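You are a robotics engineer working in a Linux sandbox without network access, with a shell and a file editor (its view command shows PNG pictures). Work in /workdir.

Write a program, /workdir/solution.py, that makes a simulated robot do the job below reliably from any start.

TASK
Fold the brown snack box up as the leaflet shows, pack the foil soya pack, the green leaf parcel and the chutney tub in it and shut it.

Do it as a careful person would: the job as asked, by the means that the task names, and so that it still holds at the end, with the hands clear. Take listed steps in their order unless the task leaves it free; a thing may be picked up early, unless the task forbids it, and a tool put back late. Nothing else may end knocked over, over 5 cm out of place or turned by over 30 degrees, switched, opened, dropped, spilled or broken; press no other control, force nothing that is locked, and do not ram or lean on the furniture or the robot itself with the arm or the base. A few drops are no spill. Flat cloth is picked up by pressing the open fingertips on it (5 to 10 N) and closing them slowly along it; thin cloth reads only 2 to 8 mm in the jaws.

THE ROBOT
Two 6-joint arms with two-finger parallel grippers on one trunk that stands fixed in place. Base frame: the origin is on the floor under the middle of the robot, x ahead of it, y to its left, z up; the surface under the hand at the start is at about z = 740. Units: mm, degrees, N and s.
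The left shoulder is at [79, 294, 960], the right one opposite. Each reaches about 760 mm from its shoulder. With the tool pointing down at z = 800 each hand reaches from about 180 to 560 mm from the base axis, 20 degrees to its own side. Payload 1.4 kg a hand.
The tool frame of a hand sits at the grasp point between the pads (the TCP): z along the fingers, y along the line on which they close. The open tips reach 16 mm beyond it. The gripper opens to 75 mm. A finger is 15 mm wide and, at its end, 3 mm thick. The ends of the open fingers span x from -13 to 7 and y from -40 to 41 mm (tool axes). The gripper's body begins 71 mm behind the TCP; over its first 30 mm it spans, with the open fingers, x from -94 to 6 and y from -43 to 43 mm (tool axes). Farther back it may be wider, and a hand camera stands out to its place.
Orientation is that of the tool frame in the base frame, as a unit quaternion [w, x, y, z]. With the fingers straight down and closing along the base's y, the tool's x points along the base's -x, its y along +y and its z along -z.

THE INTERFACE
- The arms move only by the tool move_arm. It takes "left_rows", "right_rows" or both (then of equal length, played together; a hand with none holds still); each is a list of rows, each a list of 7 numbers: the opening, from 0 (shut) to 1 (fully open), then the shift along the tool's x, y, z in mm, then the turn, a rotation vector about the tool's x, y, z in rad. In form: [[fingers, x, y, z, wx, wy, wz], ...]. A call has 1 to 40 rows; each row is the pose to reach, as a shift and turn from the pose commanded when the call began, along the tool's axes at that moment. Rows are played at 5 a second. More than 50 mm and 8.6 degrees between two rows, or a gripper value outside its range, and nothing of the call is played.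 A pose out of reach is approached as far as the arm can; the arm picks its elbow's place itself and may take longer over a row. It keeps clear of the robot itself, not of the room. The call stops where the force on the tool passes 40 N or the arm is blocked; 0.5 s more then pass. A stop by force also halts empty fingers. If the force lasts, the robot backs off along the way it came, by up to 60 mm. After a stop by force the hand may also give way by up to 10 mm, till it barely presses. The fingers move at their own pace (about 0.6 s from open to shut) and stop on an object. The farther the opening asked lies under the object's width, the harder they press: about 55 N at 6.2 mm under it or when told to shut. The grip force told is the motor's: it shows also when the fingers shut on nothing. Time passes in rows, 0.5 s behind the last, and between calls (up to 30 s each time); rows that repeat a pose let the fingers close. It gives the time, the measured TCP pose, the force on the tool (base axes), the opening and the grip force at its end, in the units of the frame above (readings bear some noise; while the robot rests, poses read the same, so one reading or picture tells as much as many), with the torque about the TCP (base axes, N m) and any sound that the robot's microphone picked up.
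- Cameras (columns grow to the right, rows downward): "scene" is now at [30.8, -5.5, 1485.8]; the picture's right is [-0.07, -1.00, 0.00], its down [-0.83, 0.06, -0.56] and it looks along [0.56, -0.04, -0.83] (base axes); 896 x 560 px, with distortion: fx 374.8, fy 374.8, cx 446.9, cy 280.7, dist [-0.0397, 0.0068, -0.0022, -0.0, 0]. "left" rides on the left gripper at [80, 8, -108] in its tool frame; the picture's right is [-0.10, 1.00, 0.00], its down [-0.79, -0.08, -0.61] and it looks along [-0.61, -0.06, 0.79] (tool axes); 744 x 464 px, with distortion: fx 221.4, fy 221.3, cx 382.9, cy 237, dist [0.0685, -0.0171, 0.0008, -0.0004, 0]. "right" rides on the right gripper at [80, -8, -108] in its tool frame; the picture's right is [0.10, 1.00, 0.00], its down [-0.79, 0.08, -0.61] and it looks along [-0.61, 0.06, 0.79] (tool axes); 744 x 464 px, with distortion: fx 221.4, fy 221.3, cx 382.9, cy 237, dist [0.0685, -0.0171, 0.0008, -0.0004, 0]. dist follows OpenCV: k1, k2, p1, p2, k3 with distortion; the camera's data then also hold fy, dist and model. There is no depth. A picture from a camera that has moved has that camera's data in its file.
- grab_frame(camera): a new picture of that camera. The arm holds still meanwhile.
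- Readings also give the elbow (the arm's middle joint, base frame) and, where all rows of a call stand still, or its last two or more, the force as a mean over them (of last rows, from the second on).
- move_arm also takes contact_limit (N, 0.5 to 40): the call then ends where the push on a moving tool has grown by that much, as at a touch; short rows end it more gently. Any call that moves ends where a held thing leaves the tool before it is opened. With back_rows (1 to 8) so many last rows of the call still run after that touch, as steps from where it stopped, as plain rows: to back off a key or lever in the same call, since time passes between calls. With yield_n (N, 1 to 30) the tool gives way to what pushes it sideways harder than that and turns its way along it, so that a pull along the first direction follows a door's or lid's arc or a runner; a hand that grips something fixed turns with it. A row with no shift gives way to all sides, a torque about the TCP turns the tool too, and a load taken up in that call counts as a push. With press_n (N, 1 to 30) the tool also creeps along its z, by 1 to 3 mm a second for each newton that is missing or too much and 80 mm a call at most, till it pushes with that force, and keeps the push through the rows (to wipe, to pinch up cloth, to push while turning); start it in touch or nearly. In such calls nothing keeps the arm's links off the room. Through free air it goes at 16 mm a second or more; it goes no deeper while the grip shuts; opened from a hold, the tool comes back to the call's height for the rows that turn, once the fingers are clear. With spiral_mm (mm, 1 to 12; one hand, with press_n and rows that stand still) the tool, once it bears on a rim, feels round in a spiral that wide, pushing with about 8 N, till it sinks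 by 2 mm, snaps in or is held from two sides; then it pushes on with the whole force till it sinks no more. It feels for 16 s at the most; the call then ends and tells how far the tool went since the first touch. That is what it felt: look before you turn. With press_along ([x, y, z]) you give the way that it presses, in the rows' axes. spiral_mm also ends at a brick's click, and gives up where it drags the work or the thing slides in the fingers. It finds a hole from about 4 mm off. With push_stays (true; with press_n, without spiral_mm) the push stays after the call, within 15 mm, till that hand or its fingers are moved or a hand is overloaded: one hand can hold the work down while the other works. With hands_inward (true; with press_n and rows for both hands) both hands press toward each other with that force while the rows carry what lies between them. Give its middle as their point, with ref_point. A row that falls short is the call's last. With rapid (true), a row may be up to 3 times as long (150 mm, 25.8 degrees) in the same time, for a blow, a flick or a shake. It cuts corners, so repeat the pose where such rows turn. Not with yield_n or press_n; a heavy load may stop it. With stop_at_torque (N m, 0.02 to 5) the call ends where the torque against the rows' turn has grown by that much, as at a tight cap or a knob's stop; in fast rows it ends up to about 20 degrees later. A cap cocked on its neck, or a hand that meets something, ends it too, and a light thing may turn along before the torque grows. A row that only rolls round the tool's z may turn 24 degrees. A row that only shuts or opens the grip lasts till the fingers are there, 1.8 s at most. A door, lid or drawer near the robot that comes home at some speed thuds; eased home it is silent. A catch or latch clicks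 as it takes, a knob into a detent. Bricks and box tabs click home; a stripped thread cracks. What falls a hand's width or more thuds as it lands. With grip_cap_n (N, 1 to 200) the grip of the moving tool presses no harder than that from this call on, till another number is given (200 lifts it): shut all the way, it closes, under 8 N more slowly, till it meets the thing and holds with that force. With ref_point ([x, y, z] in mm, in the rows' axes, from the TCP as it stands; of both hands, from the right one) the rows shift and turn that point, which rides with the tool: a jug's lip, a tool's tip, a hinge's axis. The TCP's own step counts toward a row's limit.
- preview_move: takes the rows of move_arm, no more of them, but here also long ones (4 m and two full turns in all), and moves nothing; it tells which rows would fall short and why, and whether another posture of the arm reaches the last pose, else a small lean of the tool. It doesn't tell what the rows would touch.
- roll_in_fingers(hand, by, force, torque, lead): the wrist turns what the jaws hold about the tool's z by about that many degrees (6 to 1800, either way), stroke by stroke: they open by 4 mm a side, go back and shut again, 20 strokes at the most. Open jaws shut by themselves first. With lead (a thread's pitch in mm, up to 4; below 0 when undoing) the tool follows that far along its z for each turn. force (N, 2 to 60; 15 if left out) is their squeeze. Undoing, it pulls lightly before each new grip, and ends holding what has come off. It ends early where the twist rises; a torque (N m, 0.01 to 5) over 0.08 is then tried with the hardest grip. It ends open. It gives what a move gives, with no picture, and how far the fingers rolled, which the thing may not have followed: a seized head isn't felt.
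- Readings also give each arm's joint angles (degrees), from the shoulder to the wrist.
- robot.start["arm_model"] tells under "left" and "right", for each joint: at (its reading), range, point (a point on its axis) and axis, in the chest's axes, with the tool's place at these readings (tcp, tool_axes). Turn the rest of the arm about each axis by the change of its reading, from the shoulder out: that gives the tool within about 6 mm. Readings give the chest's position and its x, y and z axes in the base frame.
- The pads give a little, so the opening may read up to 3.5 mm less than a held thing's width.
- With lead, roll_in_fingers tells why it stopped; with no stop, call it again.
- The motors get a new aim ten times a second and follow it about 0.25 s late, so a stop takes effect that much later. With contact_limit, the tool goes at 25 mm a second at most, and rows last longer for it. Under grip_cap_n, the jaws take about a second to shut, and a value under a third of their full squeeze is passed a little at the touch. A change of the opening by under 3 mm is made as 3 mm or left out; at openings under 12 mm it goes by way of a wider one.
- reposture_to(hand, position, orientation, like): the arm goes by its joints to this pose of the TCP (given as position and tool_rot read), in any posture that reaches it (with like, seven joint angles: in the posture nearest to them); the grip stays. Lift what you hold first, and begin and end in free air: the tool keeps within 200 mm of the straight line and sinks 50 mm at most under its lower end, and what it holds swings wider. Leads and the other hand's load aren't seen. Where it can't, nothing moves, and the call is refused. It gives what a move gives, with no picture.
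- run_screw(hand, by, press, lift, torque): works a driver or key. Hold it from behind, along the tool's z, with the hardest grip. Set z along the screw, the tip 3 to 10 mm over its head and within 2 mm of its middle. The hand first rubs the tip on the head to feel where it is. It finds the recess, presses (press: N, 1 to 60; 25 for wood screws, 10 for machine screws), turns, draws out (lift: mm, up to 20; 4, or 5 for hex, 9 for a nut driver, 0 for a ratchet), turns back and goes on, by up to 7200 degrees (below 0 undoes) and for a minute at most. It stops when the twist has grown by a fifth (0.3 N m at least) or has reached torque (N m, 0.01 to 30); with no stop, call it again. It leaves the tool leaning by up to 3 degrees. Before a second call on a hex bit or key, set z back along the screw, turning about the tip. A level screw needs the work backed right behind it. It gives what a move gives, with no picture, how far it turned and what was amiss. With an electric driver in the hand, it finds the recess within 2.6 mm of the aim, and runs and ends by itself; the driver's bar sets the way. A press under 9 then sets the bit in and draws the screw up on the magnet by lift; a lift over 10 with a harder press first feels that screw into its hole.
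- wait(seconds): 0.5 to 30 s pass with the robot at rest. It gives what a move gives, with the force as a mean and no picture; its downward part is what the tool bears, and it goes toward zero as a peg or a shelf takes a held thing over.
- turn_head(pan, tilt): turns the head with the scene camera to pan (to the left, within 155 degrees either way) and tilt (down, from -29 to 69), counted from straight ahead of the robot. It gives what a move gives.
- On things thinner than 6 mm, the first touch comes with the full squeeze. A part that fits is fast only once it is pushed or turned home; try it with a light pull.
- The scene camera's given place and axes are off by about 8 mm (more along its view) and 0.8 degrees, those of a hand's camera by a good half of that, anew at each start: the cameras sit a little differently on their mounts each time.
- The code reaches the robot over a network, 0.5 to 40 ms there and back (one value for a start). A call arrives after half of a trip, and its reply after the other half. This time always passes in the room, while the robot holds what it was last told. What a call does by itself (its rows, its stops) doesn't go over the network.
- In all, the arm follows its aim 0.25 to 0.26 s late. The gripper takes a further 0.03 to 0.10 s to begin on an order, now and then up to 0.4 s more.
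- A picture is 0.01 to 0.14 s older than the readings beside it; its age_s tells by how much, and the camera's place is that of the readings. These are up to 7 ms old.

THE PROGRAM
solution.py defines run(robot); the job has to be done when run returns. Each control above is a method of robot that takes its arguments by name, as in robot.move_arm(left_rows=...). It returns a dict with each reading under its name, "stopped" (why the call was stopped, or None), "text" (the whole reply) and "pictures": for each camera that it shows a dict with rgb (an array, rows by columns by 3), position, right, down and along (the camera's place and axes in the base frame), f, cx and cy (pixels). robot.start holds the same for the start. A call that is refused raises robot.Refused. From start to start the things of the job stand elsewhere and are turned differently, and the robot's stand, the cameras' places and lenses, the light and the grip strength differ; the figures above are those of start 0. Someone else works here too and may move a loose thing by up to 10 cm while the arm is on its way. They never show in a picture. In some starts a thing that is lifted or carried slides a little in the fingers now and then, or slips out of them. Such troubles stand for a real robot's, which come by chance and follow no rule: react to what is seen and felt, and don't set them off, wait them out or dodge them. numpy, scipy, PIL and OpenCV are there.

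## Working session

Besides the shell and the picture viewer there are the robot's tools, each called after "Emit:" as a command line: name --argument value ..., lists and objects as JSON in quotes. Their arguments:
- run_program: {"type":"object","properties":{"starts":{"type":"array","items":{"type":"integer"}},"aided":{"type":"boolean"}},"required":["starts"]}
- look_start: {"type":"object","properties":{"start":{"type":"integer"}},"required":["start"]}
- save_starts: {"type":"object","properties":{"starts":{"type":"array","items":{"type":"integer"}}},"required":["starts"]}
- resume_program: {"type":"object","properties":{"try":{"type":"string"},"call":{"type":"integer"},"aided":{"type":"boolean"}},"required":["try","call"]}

Start 0 reads:
t: 0.0
left_position: [340.9, 202.8, 974.5]
left_tool_rot: [0.007, 0.0, 1.0, 0.0]
left_ft_force: [-0.2, -0.1, 1.7]
left_ft_torque: [0.02, 0.01, 0.0]
left_gripper_width: 75.0
left_grip_force: 0.1
left_joint angles: [16.8, 14.0, 0.0, 90.0, 75.3, 90.2, 16.8]
left_elbow: [140.0, 276.0, 1216.0]
right_position: [323.5, -79.9, 953.5]
right_tool_rot: [0.003, -0.003, 1.0, 0.003]
right_ft_force: [-0.3, 0.0, -0.9]
right_ft_torque: [0.06, -0.01, 0.01]
right_gripper_width: 75.0
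right_grip_force: 0.1
right_joint angles: [35.5, 23.3, 0.0, 82.4, 73.9, 89.9, 35.3]
right_elbow: [161.0, -228.2, 1202.1]
chest position: [0.0, 0.0, 960.1]
chest axes: [[1.0, -0.0004, 0.0], [0.0004, 1.0, 0.0], [0.0, 0.0, 1.0]]
head pan, tilt: [-4.1, 55.9]
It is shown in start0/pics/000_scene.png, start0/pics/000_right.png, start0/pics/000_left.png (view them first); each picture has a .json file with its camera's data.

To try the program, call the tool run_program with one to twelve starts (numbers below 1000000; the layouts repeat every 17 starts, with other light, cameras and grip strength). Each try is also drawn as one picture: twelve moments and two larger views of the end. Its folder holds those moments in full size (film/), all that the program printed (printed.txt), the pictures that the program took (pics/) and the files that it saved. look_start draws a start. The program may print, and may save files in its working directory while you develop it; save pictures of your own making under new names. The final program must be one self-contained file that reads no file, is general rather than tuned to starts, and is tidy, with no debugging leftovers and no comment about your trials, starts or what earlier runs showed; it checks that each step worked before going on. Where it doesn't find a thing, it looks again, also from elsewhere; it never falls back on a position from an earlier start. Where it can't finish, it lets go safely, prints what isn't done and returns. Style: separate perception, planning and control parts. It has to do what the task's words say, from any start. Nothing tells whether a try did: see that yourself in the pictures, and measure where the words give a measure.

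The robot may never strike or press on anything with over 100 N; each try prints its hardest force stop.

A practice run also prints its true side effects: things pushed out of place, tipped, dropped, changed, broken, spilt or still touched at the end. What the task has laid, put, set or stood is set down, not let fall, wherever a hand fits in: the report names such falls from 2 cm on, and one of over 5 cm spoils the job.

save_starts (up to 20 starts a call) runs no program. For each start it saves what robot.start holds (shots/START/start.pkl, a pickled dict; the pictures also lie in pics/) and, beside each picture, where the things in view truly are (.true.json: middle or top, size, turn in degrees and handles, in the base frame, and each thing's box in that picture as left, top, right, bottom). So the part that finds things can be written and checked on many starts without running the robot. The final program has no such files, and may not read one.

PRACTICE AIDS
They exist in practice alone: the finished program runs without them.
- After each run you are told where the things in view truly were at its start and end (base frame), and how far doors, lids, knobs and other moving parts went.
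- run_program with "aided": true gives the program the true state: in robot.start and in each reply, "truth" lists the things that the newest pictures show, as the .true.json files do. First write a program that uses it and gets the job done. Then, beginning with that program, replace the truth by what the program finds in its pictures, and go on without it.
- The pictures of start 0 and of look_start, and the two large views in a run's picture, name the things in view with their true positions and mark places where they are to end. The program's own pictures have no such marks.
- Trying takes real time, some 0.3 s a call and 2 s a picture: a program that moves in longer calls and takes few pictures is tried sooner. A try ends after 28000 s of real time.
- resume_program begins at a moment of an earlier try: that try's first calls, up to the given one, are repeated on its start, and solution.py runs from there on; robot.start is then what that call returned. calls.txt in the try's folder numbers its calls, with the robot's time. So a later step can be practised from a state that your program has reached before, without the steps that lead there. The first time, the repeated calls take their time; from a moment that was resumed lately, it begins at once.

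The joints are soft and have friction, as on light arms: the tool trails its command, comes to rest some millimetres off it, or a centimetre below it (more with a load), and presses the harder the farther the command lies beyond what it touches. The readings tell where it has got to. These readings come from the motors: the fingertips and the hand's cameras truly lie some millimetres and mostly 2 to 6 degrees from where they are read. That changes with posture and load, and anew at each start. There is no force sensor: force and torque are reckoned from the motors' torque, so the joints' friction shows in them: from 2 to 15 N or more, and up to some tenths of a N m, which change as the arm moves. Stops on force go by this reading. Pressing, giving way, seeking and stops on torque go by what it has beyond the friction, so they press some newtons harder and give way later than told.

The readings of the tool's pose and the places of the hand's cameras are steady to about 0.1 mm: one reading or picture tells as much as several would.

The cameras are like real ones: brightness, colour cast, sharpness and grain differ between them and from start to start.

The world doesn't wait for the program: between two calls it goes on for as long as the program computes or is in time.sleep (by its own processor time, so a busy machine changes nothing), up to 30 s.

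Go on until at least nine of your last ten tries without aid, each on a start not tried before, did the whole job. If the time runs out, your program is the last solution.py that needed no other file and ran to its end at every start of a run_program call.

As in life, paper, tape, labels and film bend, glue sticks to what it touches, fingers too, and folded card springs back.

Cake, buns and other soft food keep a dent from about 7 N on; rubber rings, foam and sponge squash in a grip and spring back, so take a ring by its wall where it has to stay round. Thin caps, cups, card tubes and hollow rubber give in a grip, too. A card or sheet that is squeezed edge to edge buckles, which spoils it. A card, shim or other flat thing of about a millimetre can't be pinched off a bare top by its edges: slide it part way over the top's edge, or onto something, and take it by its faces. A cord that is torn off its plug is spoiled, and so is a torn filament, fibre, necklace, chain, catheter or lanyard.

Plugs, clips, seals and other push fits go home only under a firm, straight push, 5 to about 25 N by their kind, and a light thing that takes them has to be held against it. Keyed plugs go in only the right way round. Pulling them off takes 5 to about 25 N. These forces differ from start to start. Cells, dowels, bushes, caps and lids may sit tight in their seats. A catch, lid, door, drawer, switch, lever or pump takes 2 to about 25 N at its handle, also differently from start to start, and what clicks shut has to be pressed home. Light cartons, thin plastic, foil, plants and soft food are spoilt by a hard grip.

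```bash
cd /workdir; ls -laR . | head -50; cat start0/pics/*.json; nproc; free -g
```

```text
.:
total 16
drwxr-xr-x  4 agent agent 4096 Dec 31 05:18 .
drwxr-xr-x 22 root  root  4096 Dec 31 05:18 ..
drwxr-xr-x  2 agent agent 4096 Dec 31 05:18 pics
drwxr-xr-x  3 agent agent 4096 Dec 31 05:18 start0

./pics:
total 8
drwxr-xr-x 2 agent agent 4096 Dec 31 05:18 .
drwxr-xr-x 4 agent agent 4096 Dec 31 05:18 ..

./start0:
total 12
drwxr-xr-x 3 agent agent 4096 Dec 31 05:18 .
drwxr-xr-x 4 agent agent 4096 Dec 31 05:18 ..
drwxr-xr-x 2 agent agent 4096 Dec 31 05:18 pics

./start0/pics:
total 1492
drwxr-xr-x 2 agent agent   4096 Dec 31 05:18 .
drwxr-xr-x 3 agent agent   4096 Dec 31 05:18 ..
-rw-r--r-- 1 agent agent    276 Jan  1  1970 000_left.json
-rw-r--r-- 1 agent agent 524454 Jan  1  1970 000_left.png
-rw-r--r-- 1 agent agent    274 Jan  1  1970 000_right.json
-rw-r--r-- 1 agent agent 394748 Jan  1  1970 000_right.png
-rw-r--r-- 1 agent agent    272 Jan  1  1970 000_scene.json
-rw-r--r-- 1 agent agent 581267 Jan  1  1970 000_scene.png
{"position": [260.4, 209.8, 1081.6], "right": [0.0983, 0.9951, 0.0021], "down": [0.7782, -0.0782, 0.6232], "along": [0.6203, -0.0597, -0.7821], "f": 221.4, "cx": 382.9, "cy": 237.0, "fy": 221.3, "dist": [0.0685, -0.0171, 0.0008, -0.0004, 0], "model": "radial", "age_s": 0.048}{"position": [242.7, -88.1, 1060.3], "right": [-0.1012, 0.9949, 0.0068], "down": [0.784, 0.0756, 0.6162], "along": [0.6124, 0.0677, -0.7876], "f": 221.4, "cx": 382.9, "cy": 237.0, "fy": 221.3, "dist": [0.0685, -0.0171, 0.0008, -0.0004, 0], "model": "radial", "age_s": 0.046}{"position": [30.8, -5.5, 1485.8], "right": [-0.0717, -0.9974, 0.0], "down": [-0.8262, 0.0594, -0.5603], "along": [0.5588, -0.0402, -0.8283], "f": 374.8, "cx": 446.9, "cy": 280.7, "fy": 374.8, "dist": [-0.0397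, 0.0068, -0.0022, -0.0, 0], "model": "radial", "age_s": 0.043}2
               total        used        free      shared  buff/cache   available
Mem:               3           0           3           0           0           3
Swap:              0           0           0
```

View /workdir/start0/pics/000_scene.png

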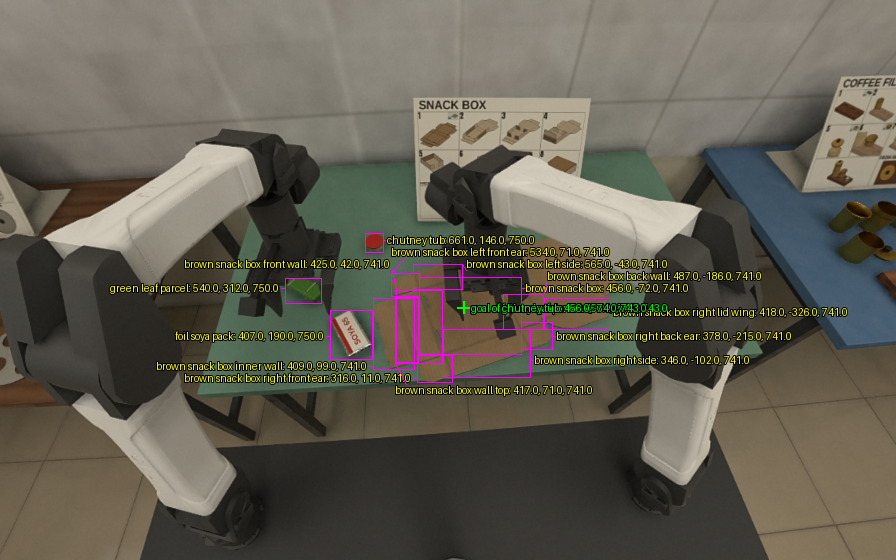

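View /workdir/start0/pics/000_right.png

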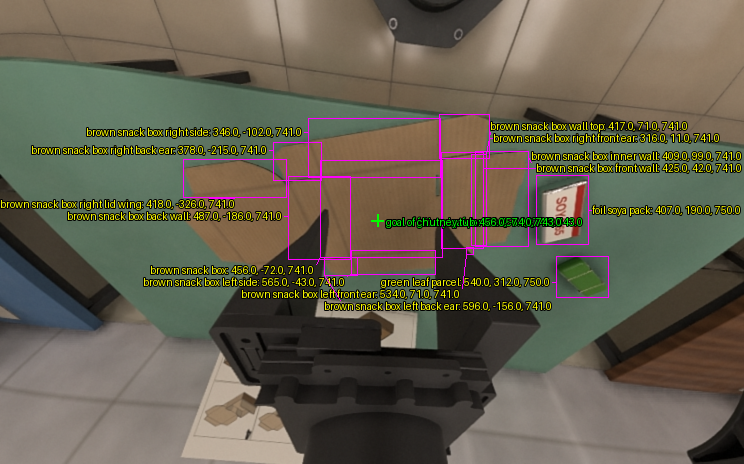

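View /workdir/start0/pics/000_left.png

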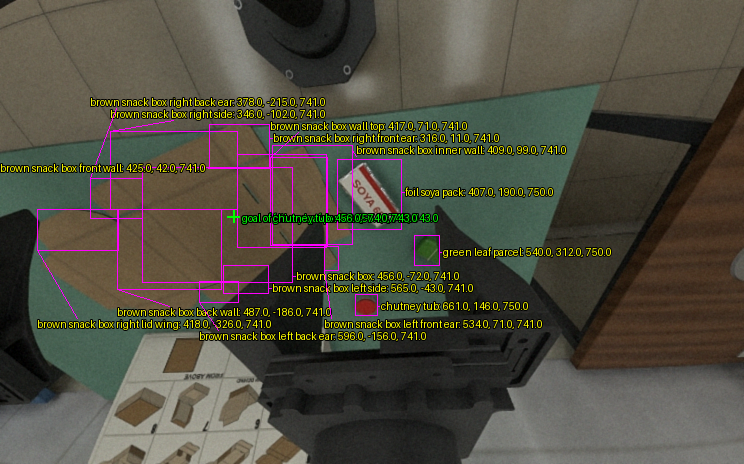

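Emit:
save_starts --starts '[0,1,2,3,4,5,6,7,8,9,10,11,12,13,14,15,16]'

```text
shots/0: start.pkl, pics/000_scene.true.json, pics/000_right.true.json, pics/000_left.true.json
shots/1: start.pkl, pics/000_scene.true.json, pics/000_right.true.json, pics/000_left.true.json
shots/2: start.pkl, pics/000_scene.true.json, pics/000_right.true.json, pics/000_left.true.json
shots/3: start.pkl, pics/000_scene.true.json, pics/000_right.true.json, pics/000_left.true.json
shots/4: start.pkl, pics/000_scene.true.json, pics/000_right.true.json, pics/000_left.true.json
shots/5: start.pkl, pics/000_scene.true.json, pics/000_right.true.json, pics/000_left.true.json
shots/6: start.pkl, pics/000_scene.true.json, pics/000_right.true.json, pics/000_left.true.json
shots/7: start.pkl, pics/000_scene.true.json, pics/000_right.true.json, pics/000_left.true.json
shots/8: start.pkl, pics/000_scene.true.json, pics/000_right.true.json, pics/000_left.true.json
shots/9: start.pkl, pics/000_scene.true.json, pics/000_right.true.json, pics/000_left.true.json
shots/10: start.pkl, pics/000_scene.true.json, pics/000_right.true.json, pics/000_left.true.json
shots/11: start.pkl, pics/000_scene.true.json, pics/000_right.true.json, pics/000_left.true.json
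shots/12: start.pkl, pics/000_scene.true.json, pics/000_right.true.json, pics/000_left.true.json
shots/13: start.pkl, pics/000_scene.true.json, pics/000_right.true.json, pics/000_left.true.json
shots/14: start.pkl, pics/000_scene.true.json, pics/000_right.true.json, pics/000_left.true.json
shots/15: start.pkl, pics/000_scene.true.json, pics/000_right.true.json, pics/000_left.true.json
shots/16: start.pkl, pics/000_scene.true.json, pics/000_right.true.json, pics/000_left.true.json
```

```bash
cd /workdir; ls shots/0 shots/0/pics; cat shots/0/pics/000_scene.true.json; python3 -c "
import pickle
d=pickle.load(open('shots/0/start.pkl','rb'))
for k,v in d.items():
    if k=='pictures':
        for c,p in v.items(): print(c,{a:(b if a!='rgb' else b.shape) for a,b in p.items()})
    else: print(k,v)
"; python3 --version; pip list 2>/dev/null
```

```text
shots/0:
pics
start.pkl

shots/0/pics:
000_left.json
000_left.png
000_left.true.json
000_right.json
000_right.png
000_right.true.json
000_scene.json
000_scene.png
000_scene.true.json
{"time_s": 0.0, "things": [{"name": "brown snack box", "centre": [456.0, -72.0, 741.0], "size": [173.0, 183.0, 3.0], "yaw": -165.0, "tilt": 0, "foot_top_z": [740.0, 743.0], "box": [419, 277, 521, 354]}, {"name": "foil soya pack", "centre": [407.0, 190.0, 750.0], "size": [106.0, 54.0, 21.0], "yaw": 29.0, "tilt": 0, "foot_top_z": [740.0, 761.0], "box": [330, 310, 372, 359]}, {"name": "brown snack box inside", "top": [456.0, -74.0, 743.0], "size": [146.0, 146.0], "yaw": -165.0}, {"name": "green leaf parcel", "centre": [540.0, 312.0, 750.0], "size": [110.0, 40.0, 21.0], "yaw": 55.0, "tilt": 0, "foot_top_z": [740.0, 761.0], "box": [285, 278, 321, 303]}, {"name": "chutney tub", "centre": [661.0, 146.0, 750.0], "size": [48.0, 48.0, 21.0], "yaw": -19.0, "tilt":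 0, "foot_top_z": [740.0, 761.0], "box": [365, 233, 383, 252]}, {"name": "brown snack box right side", "centre": [346.0, -102.0, 741.0], "moves": "turns", "axis": [-0.26, 0.96, 0.0], "pivot": [372.0, -95.0, 741.0], "now": 0.0, "shut_open": [90.0, 0.0], "box": [443, 329, 530, 377]}, {"name": "brown snack box right front ear", "centre": [316.0, 11.0, 741.0], "handles": [[314.0, 34.0, 741.0]], "moves": "turns", "axis": [0.96, 0.26, 0.0], "pivot": [323.0, -17.0, 741.0], "now": -0.0, "shut_open": [90.0, 0.0], "box": [417, 355, 452, 382]}, {"name": "brown snack box right back ear", "centre": [378.0, -215.0, 741.0], "handles": [[388.0, -236.0, 741.0]], "moves": "turns", "axis": [-0.96, -0.26, 0.0], "pivot": [369.0, -187.0, 741.0], "now": 0.0, "shut_open": [90.0, 0.0], "box": [521, 322, 552, 349]}, {"name": "brown snack box front wall", "centre": [425.0, 42.0, 741.0], "moves": "turns", "axis": [0.96, 0.26, 0.0], "pivot": [432.0, 16.0, 741.0], "now": -0.0, "shut_open": [90.0, 0.0], "box": [396, 290, 442, 363]}, {"name": "brown snack box inner wall", "centre": [409.0, 99.0, 741.0], "handles": [[404.0, 116.0, 741.0]], "moves": "turns", "axis": [0.96, 0.26, 0.0], "pivot": [416.0, 74.0, 741.0], "now": -0.0, "shut_open": [90.0, 0.0], "box": [373, 298, 414, 369]}, {"name": "brown snack box wall top", "centre": [417.0, 71.0, 741.0], "moves": "turns", "axis": [0.96, 0.26, 0.0], "pivot": [418.0, 67.0, 741.0], "now": -0.0, "shut_open": [90.0, 0.0], "box": [395, 297, 418, 362]}, {"name": "brown snack box back wall", "centre": [487.0, -186.0, 741.0], "moves": "turns", "axis": [-0.96, -0.26, 0.0], "pivot": [480.0, -161.0, 741.0], "now": -0.0, "shut_open": [90.0, 0.0], "box": [503, 294, 543, 329]}, {"name": "brown snack box left side", "centre": [565.0, -43.0, 741.0], "moves": "turns", "axis":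 [0.26, -0.96, 0.0], "pivot": [539.0, -50.0, 741.0], "now": 0.0, "shut_open": [90.0, 0.0], "box": [413, 264, 462, 289]}, {"name": "brown snack box left front ear", "centre": [534.0, 71.0, 741.0], "handles": [[518.0, 90.0, 741.0]], "moves": "turns", "axis": [0.96, 0.26, 0.0], "pivot": [542.0, 43.0, 741.0], "now": -0.0, "shut_open": [90.0, 0.0], "box": [391, 273, 419, 296]}, {"name": "brown snack box right lid wing", "centre": [418.0, -326.0, 741.0], "handles": [[406.0, -342.0, 741.0]], "moves": "turns", "axis": [-0.26, 0.96, 0.0], "pivot": [437.0, -317.0, 741.0], "now": 0.0, "shut_open": [90.0, 0.0], "box": [544, 298, 609, 329]}, {"name": "brown snack box left back ear", "centre": [596.0, -156.0, 741.0], "handles": [[591.0, -181.0, 741.0]], "moves": "turns", "axis": [-0.96, -0.26, 0.0], "pivot": [589.0, -128.0, 741.0], "now": 0.0, "shut_open": [90.0, 0.0]}]}stopped None
text t: 0.0
left_position: [340.9, 202.8, 974.5]
left_tool_rot: [0.007, 0.0, 1.0, 0.0]
left_ft_force: [-0.2, -0.1, 1.7]
left_ft_torque: [0.02, 0.01, 0.0]
left_gripper_width: 75.0
left_grip_force: 0.1
left_joint angles: [16.8, 14.0, 0.0, 90.0, 75.3, 90.2, 16.8]
left_elbow: [140.0, 276.0, 1216.0]
right_position: [323.5, -79.9, 953.5]
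right_tool_rot: [0.003, -0.003, 1.0, 0.003]
right_ft_force: [-0.3, 0.0, -0.9]
right_ft_torque: [0.06, -0.01, 0.01]
right_gripper_width: 75.0
right_grip_force: 0.1
right_joint angles: [35.5, 23.3, 0.0, 82.4, 73.9, 89.9, 35.3]
right_elbow: [161.0, -228.2, 1202.1]
chest position: [0.0, 0.0, 960.1]
chest axes: [[1.0, -0.0004, 0.0], [0.0004, 1.0, 0.0], [0.0, 0.0, 1.0]]
head pan, tilt: [-4.1, 55.9]
t 0.0
left_position [340.9, 202.8, 974.5]
left_tool_rot [0.007, 0.0, 1.0, 0.0]
left_ft_force [-0.2, -0.1, 1.7]
left_ft_torque [0.02, 0.01, 0.0]
left_gripper_width 75.0
left_grip_force 0.1
left_joint angles [16.8, 14.0, 0.0, 90.0, 75.3, 90.2, 16.8]
left_elbow [140.0, 276.0, 1216.0]
right_position [323.5, -79.9, 953.5]
right_tool_rot [0.003, -0.003, 1.0, 0.003]
right_ft_force [-0.3, 0.0, -0.9]
right_ft_torque [0.06, -0.01, 0.01]
right_gripper_width 75.0
right_grip_force 0.1
right_joint angles [35.5, 23.3, 0.0, 82.4, 73.9, 89.9, 35.3]
right_elbow [161.0, -228.2, 1202.1]
chest position [0.0, 0.0, 960.1]
chest axes [[1.0, -0.0004, 0.0], [0.0004, 1.0, 0.0], [0.0, 0.0, 1.0]]
head pan, tilt [-4.1, 55.9]
scene {'position': array([  30.8,   -5.5, 1485.8]), 'right': array([-0.0717, -0.9974,  0.    ]), 'down': array([-0.8262,  0.0594, -0.5603]), 'along': array([ 0.5588, -0.0402, -0.8283]), 'f': 374.8, 'cx': 446.9, 'cy': 280.7, 'fy': 374.8, 'dist': array([-0.0397,  0.0068, -0.0022, -0.    ,  0.    ]), 'model': 'radial', 'age_s': 0.043, 'rgb': (560, 896, 3)}
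right {'position': array([ 242.7,  -88.1, 1060.3]), 'right': array([-0.1012,  0.9949,  0.0068]), 'down': array([0.784 , 0.0756, 0.6162]), 'along': array([ 0.6124,  0.0677, -0.7876]), 'f': 221.4, 'cx': 382.9, 'cy': 237.0, 'fy': 221.3, 'dist': array([ 0.0685, -0.0171,  0.0008, -0.0004,  0.    ]), 'model': 'radial', 'age_s': 0.046, 'rgb': (464, 744, 3)}
left {'position': array([ 260.4,  209.8, 1081.6]), 'right': array([0.0983, 0.9951, 0.0021]), 'down': array([ 0.7782, -0.0782,  0.6232]), 'along': array([ 0.6203, -0.0597, -0.7821]), 'f': 221.4, 'cx': 382.9, 'cy': 237.0, 'fy': 221.3, 'dist': array([ 0.0685, -0.0171,  0.0008, -0.0004,  0.    ]), 'model': 'radial', 'age_s': 0.048, 'rgb': (464, 744, 3)}
arm_model {'left': {'at': [16.75, 13.95, 0.0, 89.97, 75.3, 90.24, 16.76], 'range': [[-148.0, 173.0], [-88.0, 118.0], [0.0, 0.0], [2.0, 175.0], [-88.0, 88.0], [2.0, 178.0], [-118.0, 118.0]], 'point': [[60.0, 300.0, -40.9], [79.1, 294.2, 0.0], [79.1, 294.2, 0.0], [140.1, 275.9, 256.2], [381.6, 203.2, 255.5], [420.4, 191.5, 182.0], [383.1, 202.9, 146.2]], 'axis': [[0.0, 0.0, -1.0], [0.2882, 0.9576, 0.0], [0.0, 0.0, 0.0], [0.2882, 0.9576, 0.0], [0.2882, 0.9576, 0.0], [0.9575, -0.2882, 0.0136], [-0.0143, -0.0001, 0.9999]], 'slides': [False, False, False, False, False, False, False], 'tcp': [341.0, 202.9, 14.6], 'tool_axes': [[-0.9999, -0.0001, -0.0143], [-0.0001, 1.0, 0.0001], [0.0143, 0.0001, -0.9999]]}, 'right': {'at': [35.55, 23.33, 0.0, 82.35, 73.89, 89.85, 35.26], 'range': [[-148.0, 173.0], [-88.0, 118.0], [0.0, 0.0], [2.0, 175.0], [-88.0, 88.0], [2.0, 178.0], [-118.0, 118.0]], 'point': [[60.0, -300.0, -40.9], [76.3, -288.4, 0.0], [76.3, -288.4, 0.0], [161.3, -227.6, 242.4], [366.4, -81.0, 234.0], [399.0, -57.7, 160.3], [367.1, -80.5, 124.7]], 'axis': [[0.0, 0.0, 1.0], [-0.5814,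 0.8136, 0.0], [0.0, 0.0, 0.0], [-0.5814, 0.8136, 0.0], [-0.5814, 0.8136, 0.0], [-0.8136, -0.5814, -0.0075], [0.0046, 0.0064, -1.0]], 'slides': [False, False, False, False, False, False, False], 'tcp': [323.7, -79.8, -6.5], 'tool_axes': [[-1.0, -0.0051, -0.0046], [-0.0051, 1.0, 0.0064], [0.0046, 0.0064, -1.0]]}}
Python 3.13.15
```

```bash
cd /workdir; python3 -c "
import json,pickle
for s in range(17):
    T={}
    for c in ['scene','left','right']:
        for t in json.load(open(f'shots/{s}/pics/000_{c}.true.json'))['things']:
            T[t['name']]=t
    d=pickle.load(open(f'shots/{s}/start.pkl','rb'))
    print(s, d['left_position'], d['right_position'], d['chest position'], d['head pan, tilt'])
    for n,t in T.items():
        if 'moves' not in t: print('   ',n,t.get('centre',t.get('top')),t['size'],t['yaw'],t.get('foot_top_z'))
    print('   ',[n.replace('brown snack box ','') for n,t in T.items() if 'moves' in t])
"
python3 -c "
import numpy,scipy,cv2,PIL;print(numpy.__version__,scipy.__version__,cv2.__version__,PIL.__version__)
import importlib
for m in ['matplotlib','mujoco','torch','sklearn','skimage']:
    try: importlib.import_module(m);print(m,'ok')
    except Exception as e: print(m,'no')
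"
python3 -c "
from PIL import Image
W,H=597,373
for k in range(2):
    im=Image.new('RGB',(W*3,H*3))
    for i in range(9):
        s=k*9+i
        if s>16: break
        im.paste(Image.open(f'/workdir/shots/{s}/pics/000_scene.png').resize((W,H)),((i%3)*W,(i//3)*H))
    im.save(f'/workdir/pics/m{k}.png')
"
```

```text
0 [340.9, 202.8, 974.5] [323.5, -79.9, 953.5] [0.0, 0.0, 960.1] [-4.1, 55.9]
    brown snack box [456.0, -72.0, 741.0] [173.0, 183.0, 3.0] -165.0 [740.0, 743.0]
    foil soya pack [407.0, 190.0, 750.0] [106.0, 54.0, 21.0] 29.0 [740.0, 761.0]
    brown snack box inside [456.0, -74.0, 743.0] [146.0, 146.0] -165.0 None
    green leaf parcel [540.0, 312.0, 750.0] [110.0, 40.0, 21.0] 55.0 [740.0, 761.0]
    chutney tub [661.0, 146.0, 750.0] [48.0, 48.0, 21.0] -19.0 [740.0, 761.0]
    ['right side', 'right front ear', 'right back ear', 'front wall', 'inner wall', 'wall top', 'back wall', 'left side', 'left front ear', 'right lid wing', 'left back ear']
1 [313.7, 238.7, 972.8] [270.2, -30.1, 952.9] [0.0, -0.0, 960.0] [18.9, 65.5]
    brown snack box [335.0, -58.0, 741.0] [173.0, 183.0, 3.0] 178.0 [740.0, 743.0]
    foil soya pack [301.0, 226.0, 750.0] [106.0, 54.0, 21.0] 67.0 [740.0, 761.0]
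    brown snack box inside [334.0, -59.0, 743.0] [146.0, 146.0] 178.0 None
    green leaf parcel [465.0, 278.0, 750.0] [110.0, 40.0, 21.0] -94.0 [740.0, 761.0]
    chutney tub [539.0, 15.0, 750.0] [48.0, 48.0, 21.0] -43.0 [740.0, 761.0]
    ['right side', 'right front ear', 'front wall', 'right back ear', 'wall top', 'back wall', 'inner wall', 'left side', 'left front ear', 'left back ear', 'right lid wing']
2 [295.7, 155.8, 999.5] [320.6, -90.2, 952.3] [-0.1, 0.1, 960.0] [10.1, 61.1]
    brown snack box [430.0, -152.0, 741.0] [173.0, 183.0, 3.0] -173.0 [740.0, 743.0]
    foil soya pack [368.0, 249.0, 750.0] [106.0, 54.0, 21.0] -119.0 [740.0, 761.0]
    brown snack box inside [430.0, -154.0, 743.0] [146.0, 146.0] -173.0 None
    green leaf parcel [537.0, 201.0, 750.0] [110.0, 40.0, 21.0] -10.0 [740.0, 761.0]
    chutney tub [346.0, 126.0, 750.0] [48.0, 48.0, 21.0] 49.0 [740.0, 761.0]
    ['right front ear', 'right side', 'front wall', 'wall top', 'inner wall', 'right back ear', 'left front ear', 'back wall', 'left side', 'left back ear', 'right lid wing']
3 [251.2, 478.2, 1007.8] [306.1, -127.2, 952.7] [-0.1, 0.1, 960.0] [4.6, 56.5]
    brown snack box [509.0, -126.0, 741.0] [173.0, 183.0, 3.0] 172.0 [740.0, 743.0]
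    foil soya pack [446.0, 175.0, 750.0] [106.0, 54.0, 21.0] 6.0 [740.0, 761.0]
    brown snack box inside [509.0, -128.0, 743.0] [146.0, 146.0] 172.0 None
    green leaf parcel [575.0, 243.0, 750.0] [110.0, 40.0, 21.0] 90.0 [740.0, 761.0]
    chutney tub [635.0, 39.0, 750.0] [48.0, 48.0, 21.0] -131.0 [740.0, 761.0]
    ['right side', 'right back ear', 'right front ear', 'back wall', 'right lid wing', 'front wall', 'wall top', 'inner wall', 'lid', 'left side', 'left back ear']
4 [320.1, 233.6, 952.4] [268.3, -53.3, 952.7] [-0.1, 0.1, 959.9] [11.8, 63.6]
    brown snack box [296.0, -70.0, 741.0] [173.0, 183.0, 3.0] -179.0 [740.0, 743.0]
    foil soya pack [253.0, 212.0, 750.0] [106.0, 54.0, 21.0] 150.0 [740.0, 761.0]
    brown snack box inside [296.0, -72.0, 743.0] [146.0, 146.0] -179.0 None
    green leaf parcel [410.0, 191.0, 750.0] [110.0, 40.0, 21.0] -70.0 [740.0, 761.0]
    chutney tub [598.0, 119.0, 750.0] [48.0, 48.0, 21.0] -119.0 [740.0, 761.0]
    ['right side', 'front wall', 'right front ear', 'wall top', 'inner wall', 'left side', 'back wall', 'right back ear', 'left front ear', 'left back ear', 'lid']
5 [332.6, 209.5, 952.3] [266.1, -64.2, 990.9] [-0.1, -0.1, 960.0] [-5.1, 61.6]
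    brown snack box [366.0, -126.0, 741.0] [173.0, 183.0, 3.0] 160.0 [740.0, 743.0]
    foil soya pack [597.0, 176.0, 750.0] [106.0, 54.0, 21.0] 158.0 [740.0, 761.0]
    brown snack box inside [365.0, -128.0, 743.0] [146.0, 146.0] 160.0 None
    green leaf parcel [505.0, 283.0, 750.0] [110.0, 40.0, 21.0] -13.0 [740.0, 761.0]
    chutney tub [414.0, 157.0, 750.0] [48.0, 48.0, 21.0] 177.0 [740.0, 761.0]
    ['right side', 'right front ear', 'inner wall', 'right back ear', 'front wall', 'wall top', 'back wall', 'left side', 'left front ear', 'right lid wing', 'left back ear']
6 [297.7, 254.8, 951.7] [270.8, -39.8, 952.1] [0.1, 0.1, 960.0] [15.2, 59.9]
    brown snack box [414.0, -35.0, 741.0] [173.0, 183.0, 3.0] 146.0 [740.0, 743.0]
    foil soya pack [343.0, 250.0, 750.0] [106.0, 54.0, 21.0] 120.0 [740.0, 761.0]
    brown snack box inside [413.0, -37.0, 743.0] [146.0, 146.0] 146.0 None
    green leaf parcel [519.0, 263.0, 750.0] [110.0, 40.0, 21.0] 127.0 [740.0, 761.0]
    chutney tub [639.0, 199.0, 750.0] [48.0, 48.0, 21.0] -158.0 [740.0, 761.0]
    ['right back ear', 'right side', 'back wall', 'right lid wing', 'right front ear', 'lid', 'left back ear', 'front wall', 'left side', 'left lid wing', 'wall top']
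7 [257.4, 299.3, 1025.4] [269.3, -1.8, 953.7] [-0.3, 0.0, 960.1] [12.6, 63.7]
    brown snack box [342.0, -2.0, 741.0] [173.0, 183.0, 3.0] -165.0 [740.0, 743.0]
    foil soya pack [311.0, 342.0, 750.0] [106.0, 54.0, 21.0] -113.0 [740.0, 761.0]
    brown snack box inside [343.0, -4.0, 743.0] [146.0, 146.0] -165.0 None
    green leaf parcel [491.0, 335.0, 750.0] [110.0, 40.0, 21.0] 63.0 [740.0, 761.0]
    chutney tub [460.0, 206.0, 750.0] [48.0, 48.0, 21.0] -74.0 [740.0, 761.0]
    ['right side', 'right front ear', 'front wall', 'wall top', 'right back ear', 'inner wall', 'back wall', 'left side', 'left front ear', 'left back ear', 'right lid wing']
8 [347.3, 491.6, 951.8] [324.3, -224.9, 952.1] [-0.1, 0.0, 960.1] [-20.8, 58.1]
    brown snack box [531.0, -222.0, 741.0] [173.0, 183.0, 3.0] 171.0 [740.0, 743.0]
    foil soya pack [488.0, 217.0, 750.0] [106.0, 54.0, 21.0] 140.0 [740.0, 761.0]
    brown snack box inside [531.0, -224.0, 743.0] [146.0, 146.0] 171.0 None
    green leaf parcel [473.0, 99.0, 750.0] [110.0, 40.0, 21.0] 20.0 [740.0, 761.0]
    chutney tub [680.0, 16.0, 750.0] [48.0, 48.0, 21.0] -6.0 [740.0, 761.0]
    cup rack [415.0, 785.0, 748.0] [156.0, 156.0, 16.0] -90.0 [740.0, 756.0]
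    ['right side', 'right back ear', 'right front ear', 'back wall', 'right lid wing', 'front wall', 'wall top', 'lid', 'inner wall', 'left side']
9 [351.5, 180.8, 952.7] [310.7, -114.2, 953.3] [0.1, -0.1, 960.1] [-4.3, 61.8]
    brown snack box [361.0, -145.0, 741.0] [173.0, 183.0, 3.0] -174.0 [740.0, 743.0]
    foil soya pack [330.0, 156.0, 750.0] [106.0, 54.0, 21.0] -90.0 [740.0, 761.0]
    brown snack box inside [362.0, -146.0, 743.0] [146.0, 146.0] -174.0 None
    green leaf parcel [475.0, 150.0, 750.0] [110.0, 40.0, 21.0] -145.0 [740.0, 761.0]
    chutney tub [551.0, 35.0, 750.0] [48.0, 48.0, 21.0] 130.0 [740.0, 761.0]
    ['right side', 'front wall', 'right front ear', 'wall top', 'inner wall', 'back wall', 'left side', 'right back ear', 'left front ear', 'left back ear', 'lid']
10 [266.5, 55.3, 953.2] [319.2, -230.5, 952.8] [0.1, 0.0, 960.0] [-24.5, 63.5]
    brown snack box [379.0, -263.0, 741.0] [173.0, 183.0, 3.0] -179.0 [740.0, 743.0]
    foil soya pack [356.0, 47.0, 750.0] [106.0, 54.0, 21.0] -158.0 [740.0, 761.0]
    brown snack box inside [379.0, -264.0, 743.0] [146.0, 146.0] -179.0 None
    green leaf parcel [647.0, 34.0, 750.0] [110.0, 40.0, 21.0] 179.0 [740.0, 761.0]
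    chutney tub [605.0, -125.0, 750.0] [48.0, 48.0, 21.0] -160.0 [740.0, 761.0]
    ['right side', 'right front ear', 'front wall', 'wall top', 'inner wall', 'right back ear', 'back wall', 'left side', 'left front ear', 'left back ear', 'lid']
11 [298.2, 406.4, 952.9] [319.3, -230.7, 952.5] [-0.1, -0.1, 960.1] [-0.6, 49.7]
    brown snack box [463.0, -282.0, 741.0] [173.0, 183.0, 3.0] -161.0 [740.0, 743.0]
    foil soya pack [497.0, 146.0, 750.0] [106.0, 54.0, 21.0] -157.0 [740.0, 761.0]
    brown snack box inside [464.0, -284.0, 743.0] [146.0, 146.0] -161.0 None
    green leaf parcel [654.0, -138.0, 750.0] [110.0, 40.0, 21.0] 119.0 [740.0, 761.0]
    chutney tub [614.0, 34.0, 750.0] [48.0, 48.0, 21.0] -17.0 [740.0, 761.0]
    ['right front ear', 'right side', 'front wall', 'wall top', 'inner wall', 'right back ear', 'left front ear', 'back wall', 'left side', 'left back ear', 'right lid wing']
12 [288.7, 166.9, 1007.1] [326.3, -73.5, 954.2] [-0.0, 0.2, 960.1] [16.8, 61.5]
    brown snack box [428.0, -80.0, 741.0] [173.0, 183.0, 3.0] -160.0 [740.0, 743.0]
    foil soya pack [350.0, 213.0, 750.0] [106.0, 54.0, 21.0] 130.0 [740.0, 761.0]
    brown snack box inside [429.0, -82.0, 743.0] [146.0, 146.0] -160.0 None
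    green leaf parcel [532.0, 286.0, 750.0] [110.0, 40.0, 21.0] 82.0 [740.0, 761.0]
    chutney tub [564.0, 158.0, 750.0] [48.0, 48.0, 21.0] -69.0 [740.0, 761.0]
    ['right side', 'right front ear', 'front wall', 'right back ear', 'wall top', 'back wall', 'inner wall', 'left side', 'left front ear', 'left back ear', 'right lid wing']
13 [335.1, 271.2, 1016.8] [324.4, -76.9, 952.9] [-0.2, 0.1, 960.0] [16.6, 63.4]
    brown snack box [336.0, -7.0, 741.0] [173.0, 183.0, 3.0] 178.0 [740.0, 743.0]
    foil soya pack [253.0, 271.0, 750.0] [106.0, 54.0, 21.0] -18.0 [740.0, 761.0]
    brown snack box inside [336.0, -8.0, 743.0] [146.0, 146.0] 178.0 None
    green leaf parcel [529.0, 103.0, 750.0] [110.0, 40.0, 21.0] 127.0 [740.0, 761.0]
    chutney tub [552.0, -9.0, 750.0] [48.0, 48.0, 21.0] -69.0 [740.0, 761.0]
    ['back wall', 'right back ear', 'left back ear', 'right side', 'left side', 'lid', 'right lid wing', 'left lid wing', 'front wall', 'inner wall', 'wall top']
14 [304.8, 135.5, 985.7] [309.7, -120.0, 996.2] [-0.2, 0.2, 959.9] [11.2, 57.5]
    brown snack box [436.0, -66.0, 741.0] [173.0, 183.0, 3.0] -179.0 [740.0, 743.0]
    foil soya pack [714.0, 96.0, 750.0] [106.0, 54.0, 21.0] -94.0 [740.0, 761.0]
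    brown snack box inside [436.0, -67.0, 743.0] [146.0, 146.0] -179.0 None
    green leaf parcel [485.0, 243.0, 750.0] [110.0, 40.0, 21.0] -139.0 [740.0, 761.0]
    chutney tub [588.0, 93.0, 750.0] [48.0, 48.0, 21.0] -145.0 [740.0, 761.0]
    ['right side', 'right front ear', 'right back ear', 'inner wall', 'wall top', 'front wall', 'back wall', 'right lid wing', 'lid', 'left front ear', 'left side']
15 [339.8, 196.8, 952.1] [306.0, -125.1, 952.5] [0.1, 0.1, 960.0] [-6.9, 60.3]
    brown snack box [455.0, -123.0, 741.0] [173.0, 183.0, 3.0] -146.0 [740.0, 743.0]
    foil soya pack [505.0, 159.0, 750.0] [106.0, 54.0, 21.0] -148.0 [740.0, 761.0]
    brown snack box inside [456.0, -124.0, 743.0] [146.0, 146.0] -146.0 None
    green leaf parcel [645.0, 75.0, 750.0] [110.0, 40.0, 21.0] -101.0 [740.0, 761.0]
    chutney tub [329.0, 118.0, 750.0] [48.0, 48.0, 21.0] 82.0 [740.0, 761.0]
    ['right front ear', 'right side', 'front wall', 'wall top', 'inner wall', 'right back ear', 'left front ear', 'back wall', 'left side', 'left back ear', 'right lid wing']
16 [305.1, 133.7, 977.6] [253.2, -98.0, 1017.1] [0.1, 0.0, 960.2] [3.9, 64.5]
    brown snack box [333.0, -147.0, 741.0] [173.0, 183.0, 3.0] -175.0 [740.0, 743.0]
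    foil soya pack [468.0, 297.0, 750.0] [106.0, 54.0, 21.0] -61.0 [740.0, 761.0]
    brown snack box inside [333.0, -149.0, 743.0] [146.0, 146.0] -175.0 None
    green leaf parcel [433.0, 158.0, 750.0] [110.0, 40.0, 21.0] -174.0 [740.0, 761.0]
    chutney tub [271.0, 195.0, 750.0] [48.0, 48.0, 21.0] -94.0 [740.0, 761.0]
    ['inner wall', 'wall top', 'right front ear', 'right side', 'front wall', 'left front ear', 'right back ear', 'back wall', 'left side', 'left back ear', 'right lid wing']
2.3.5 1.16.1 4.12.0 12.3.0
matplotlib no
mujoco ok
torch no
sklearn no
skimage no
```

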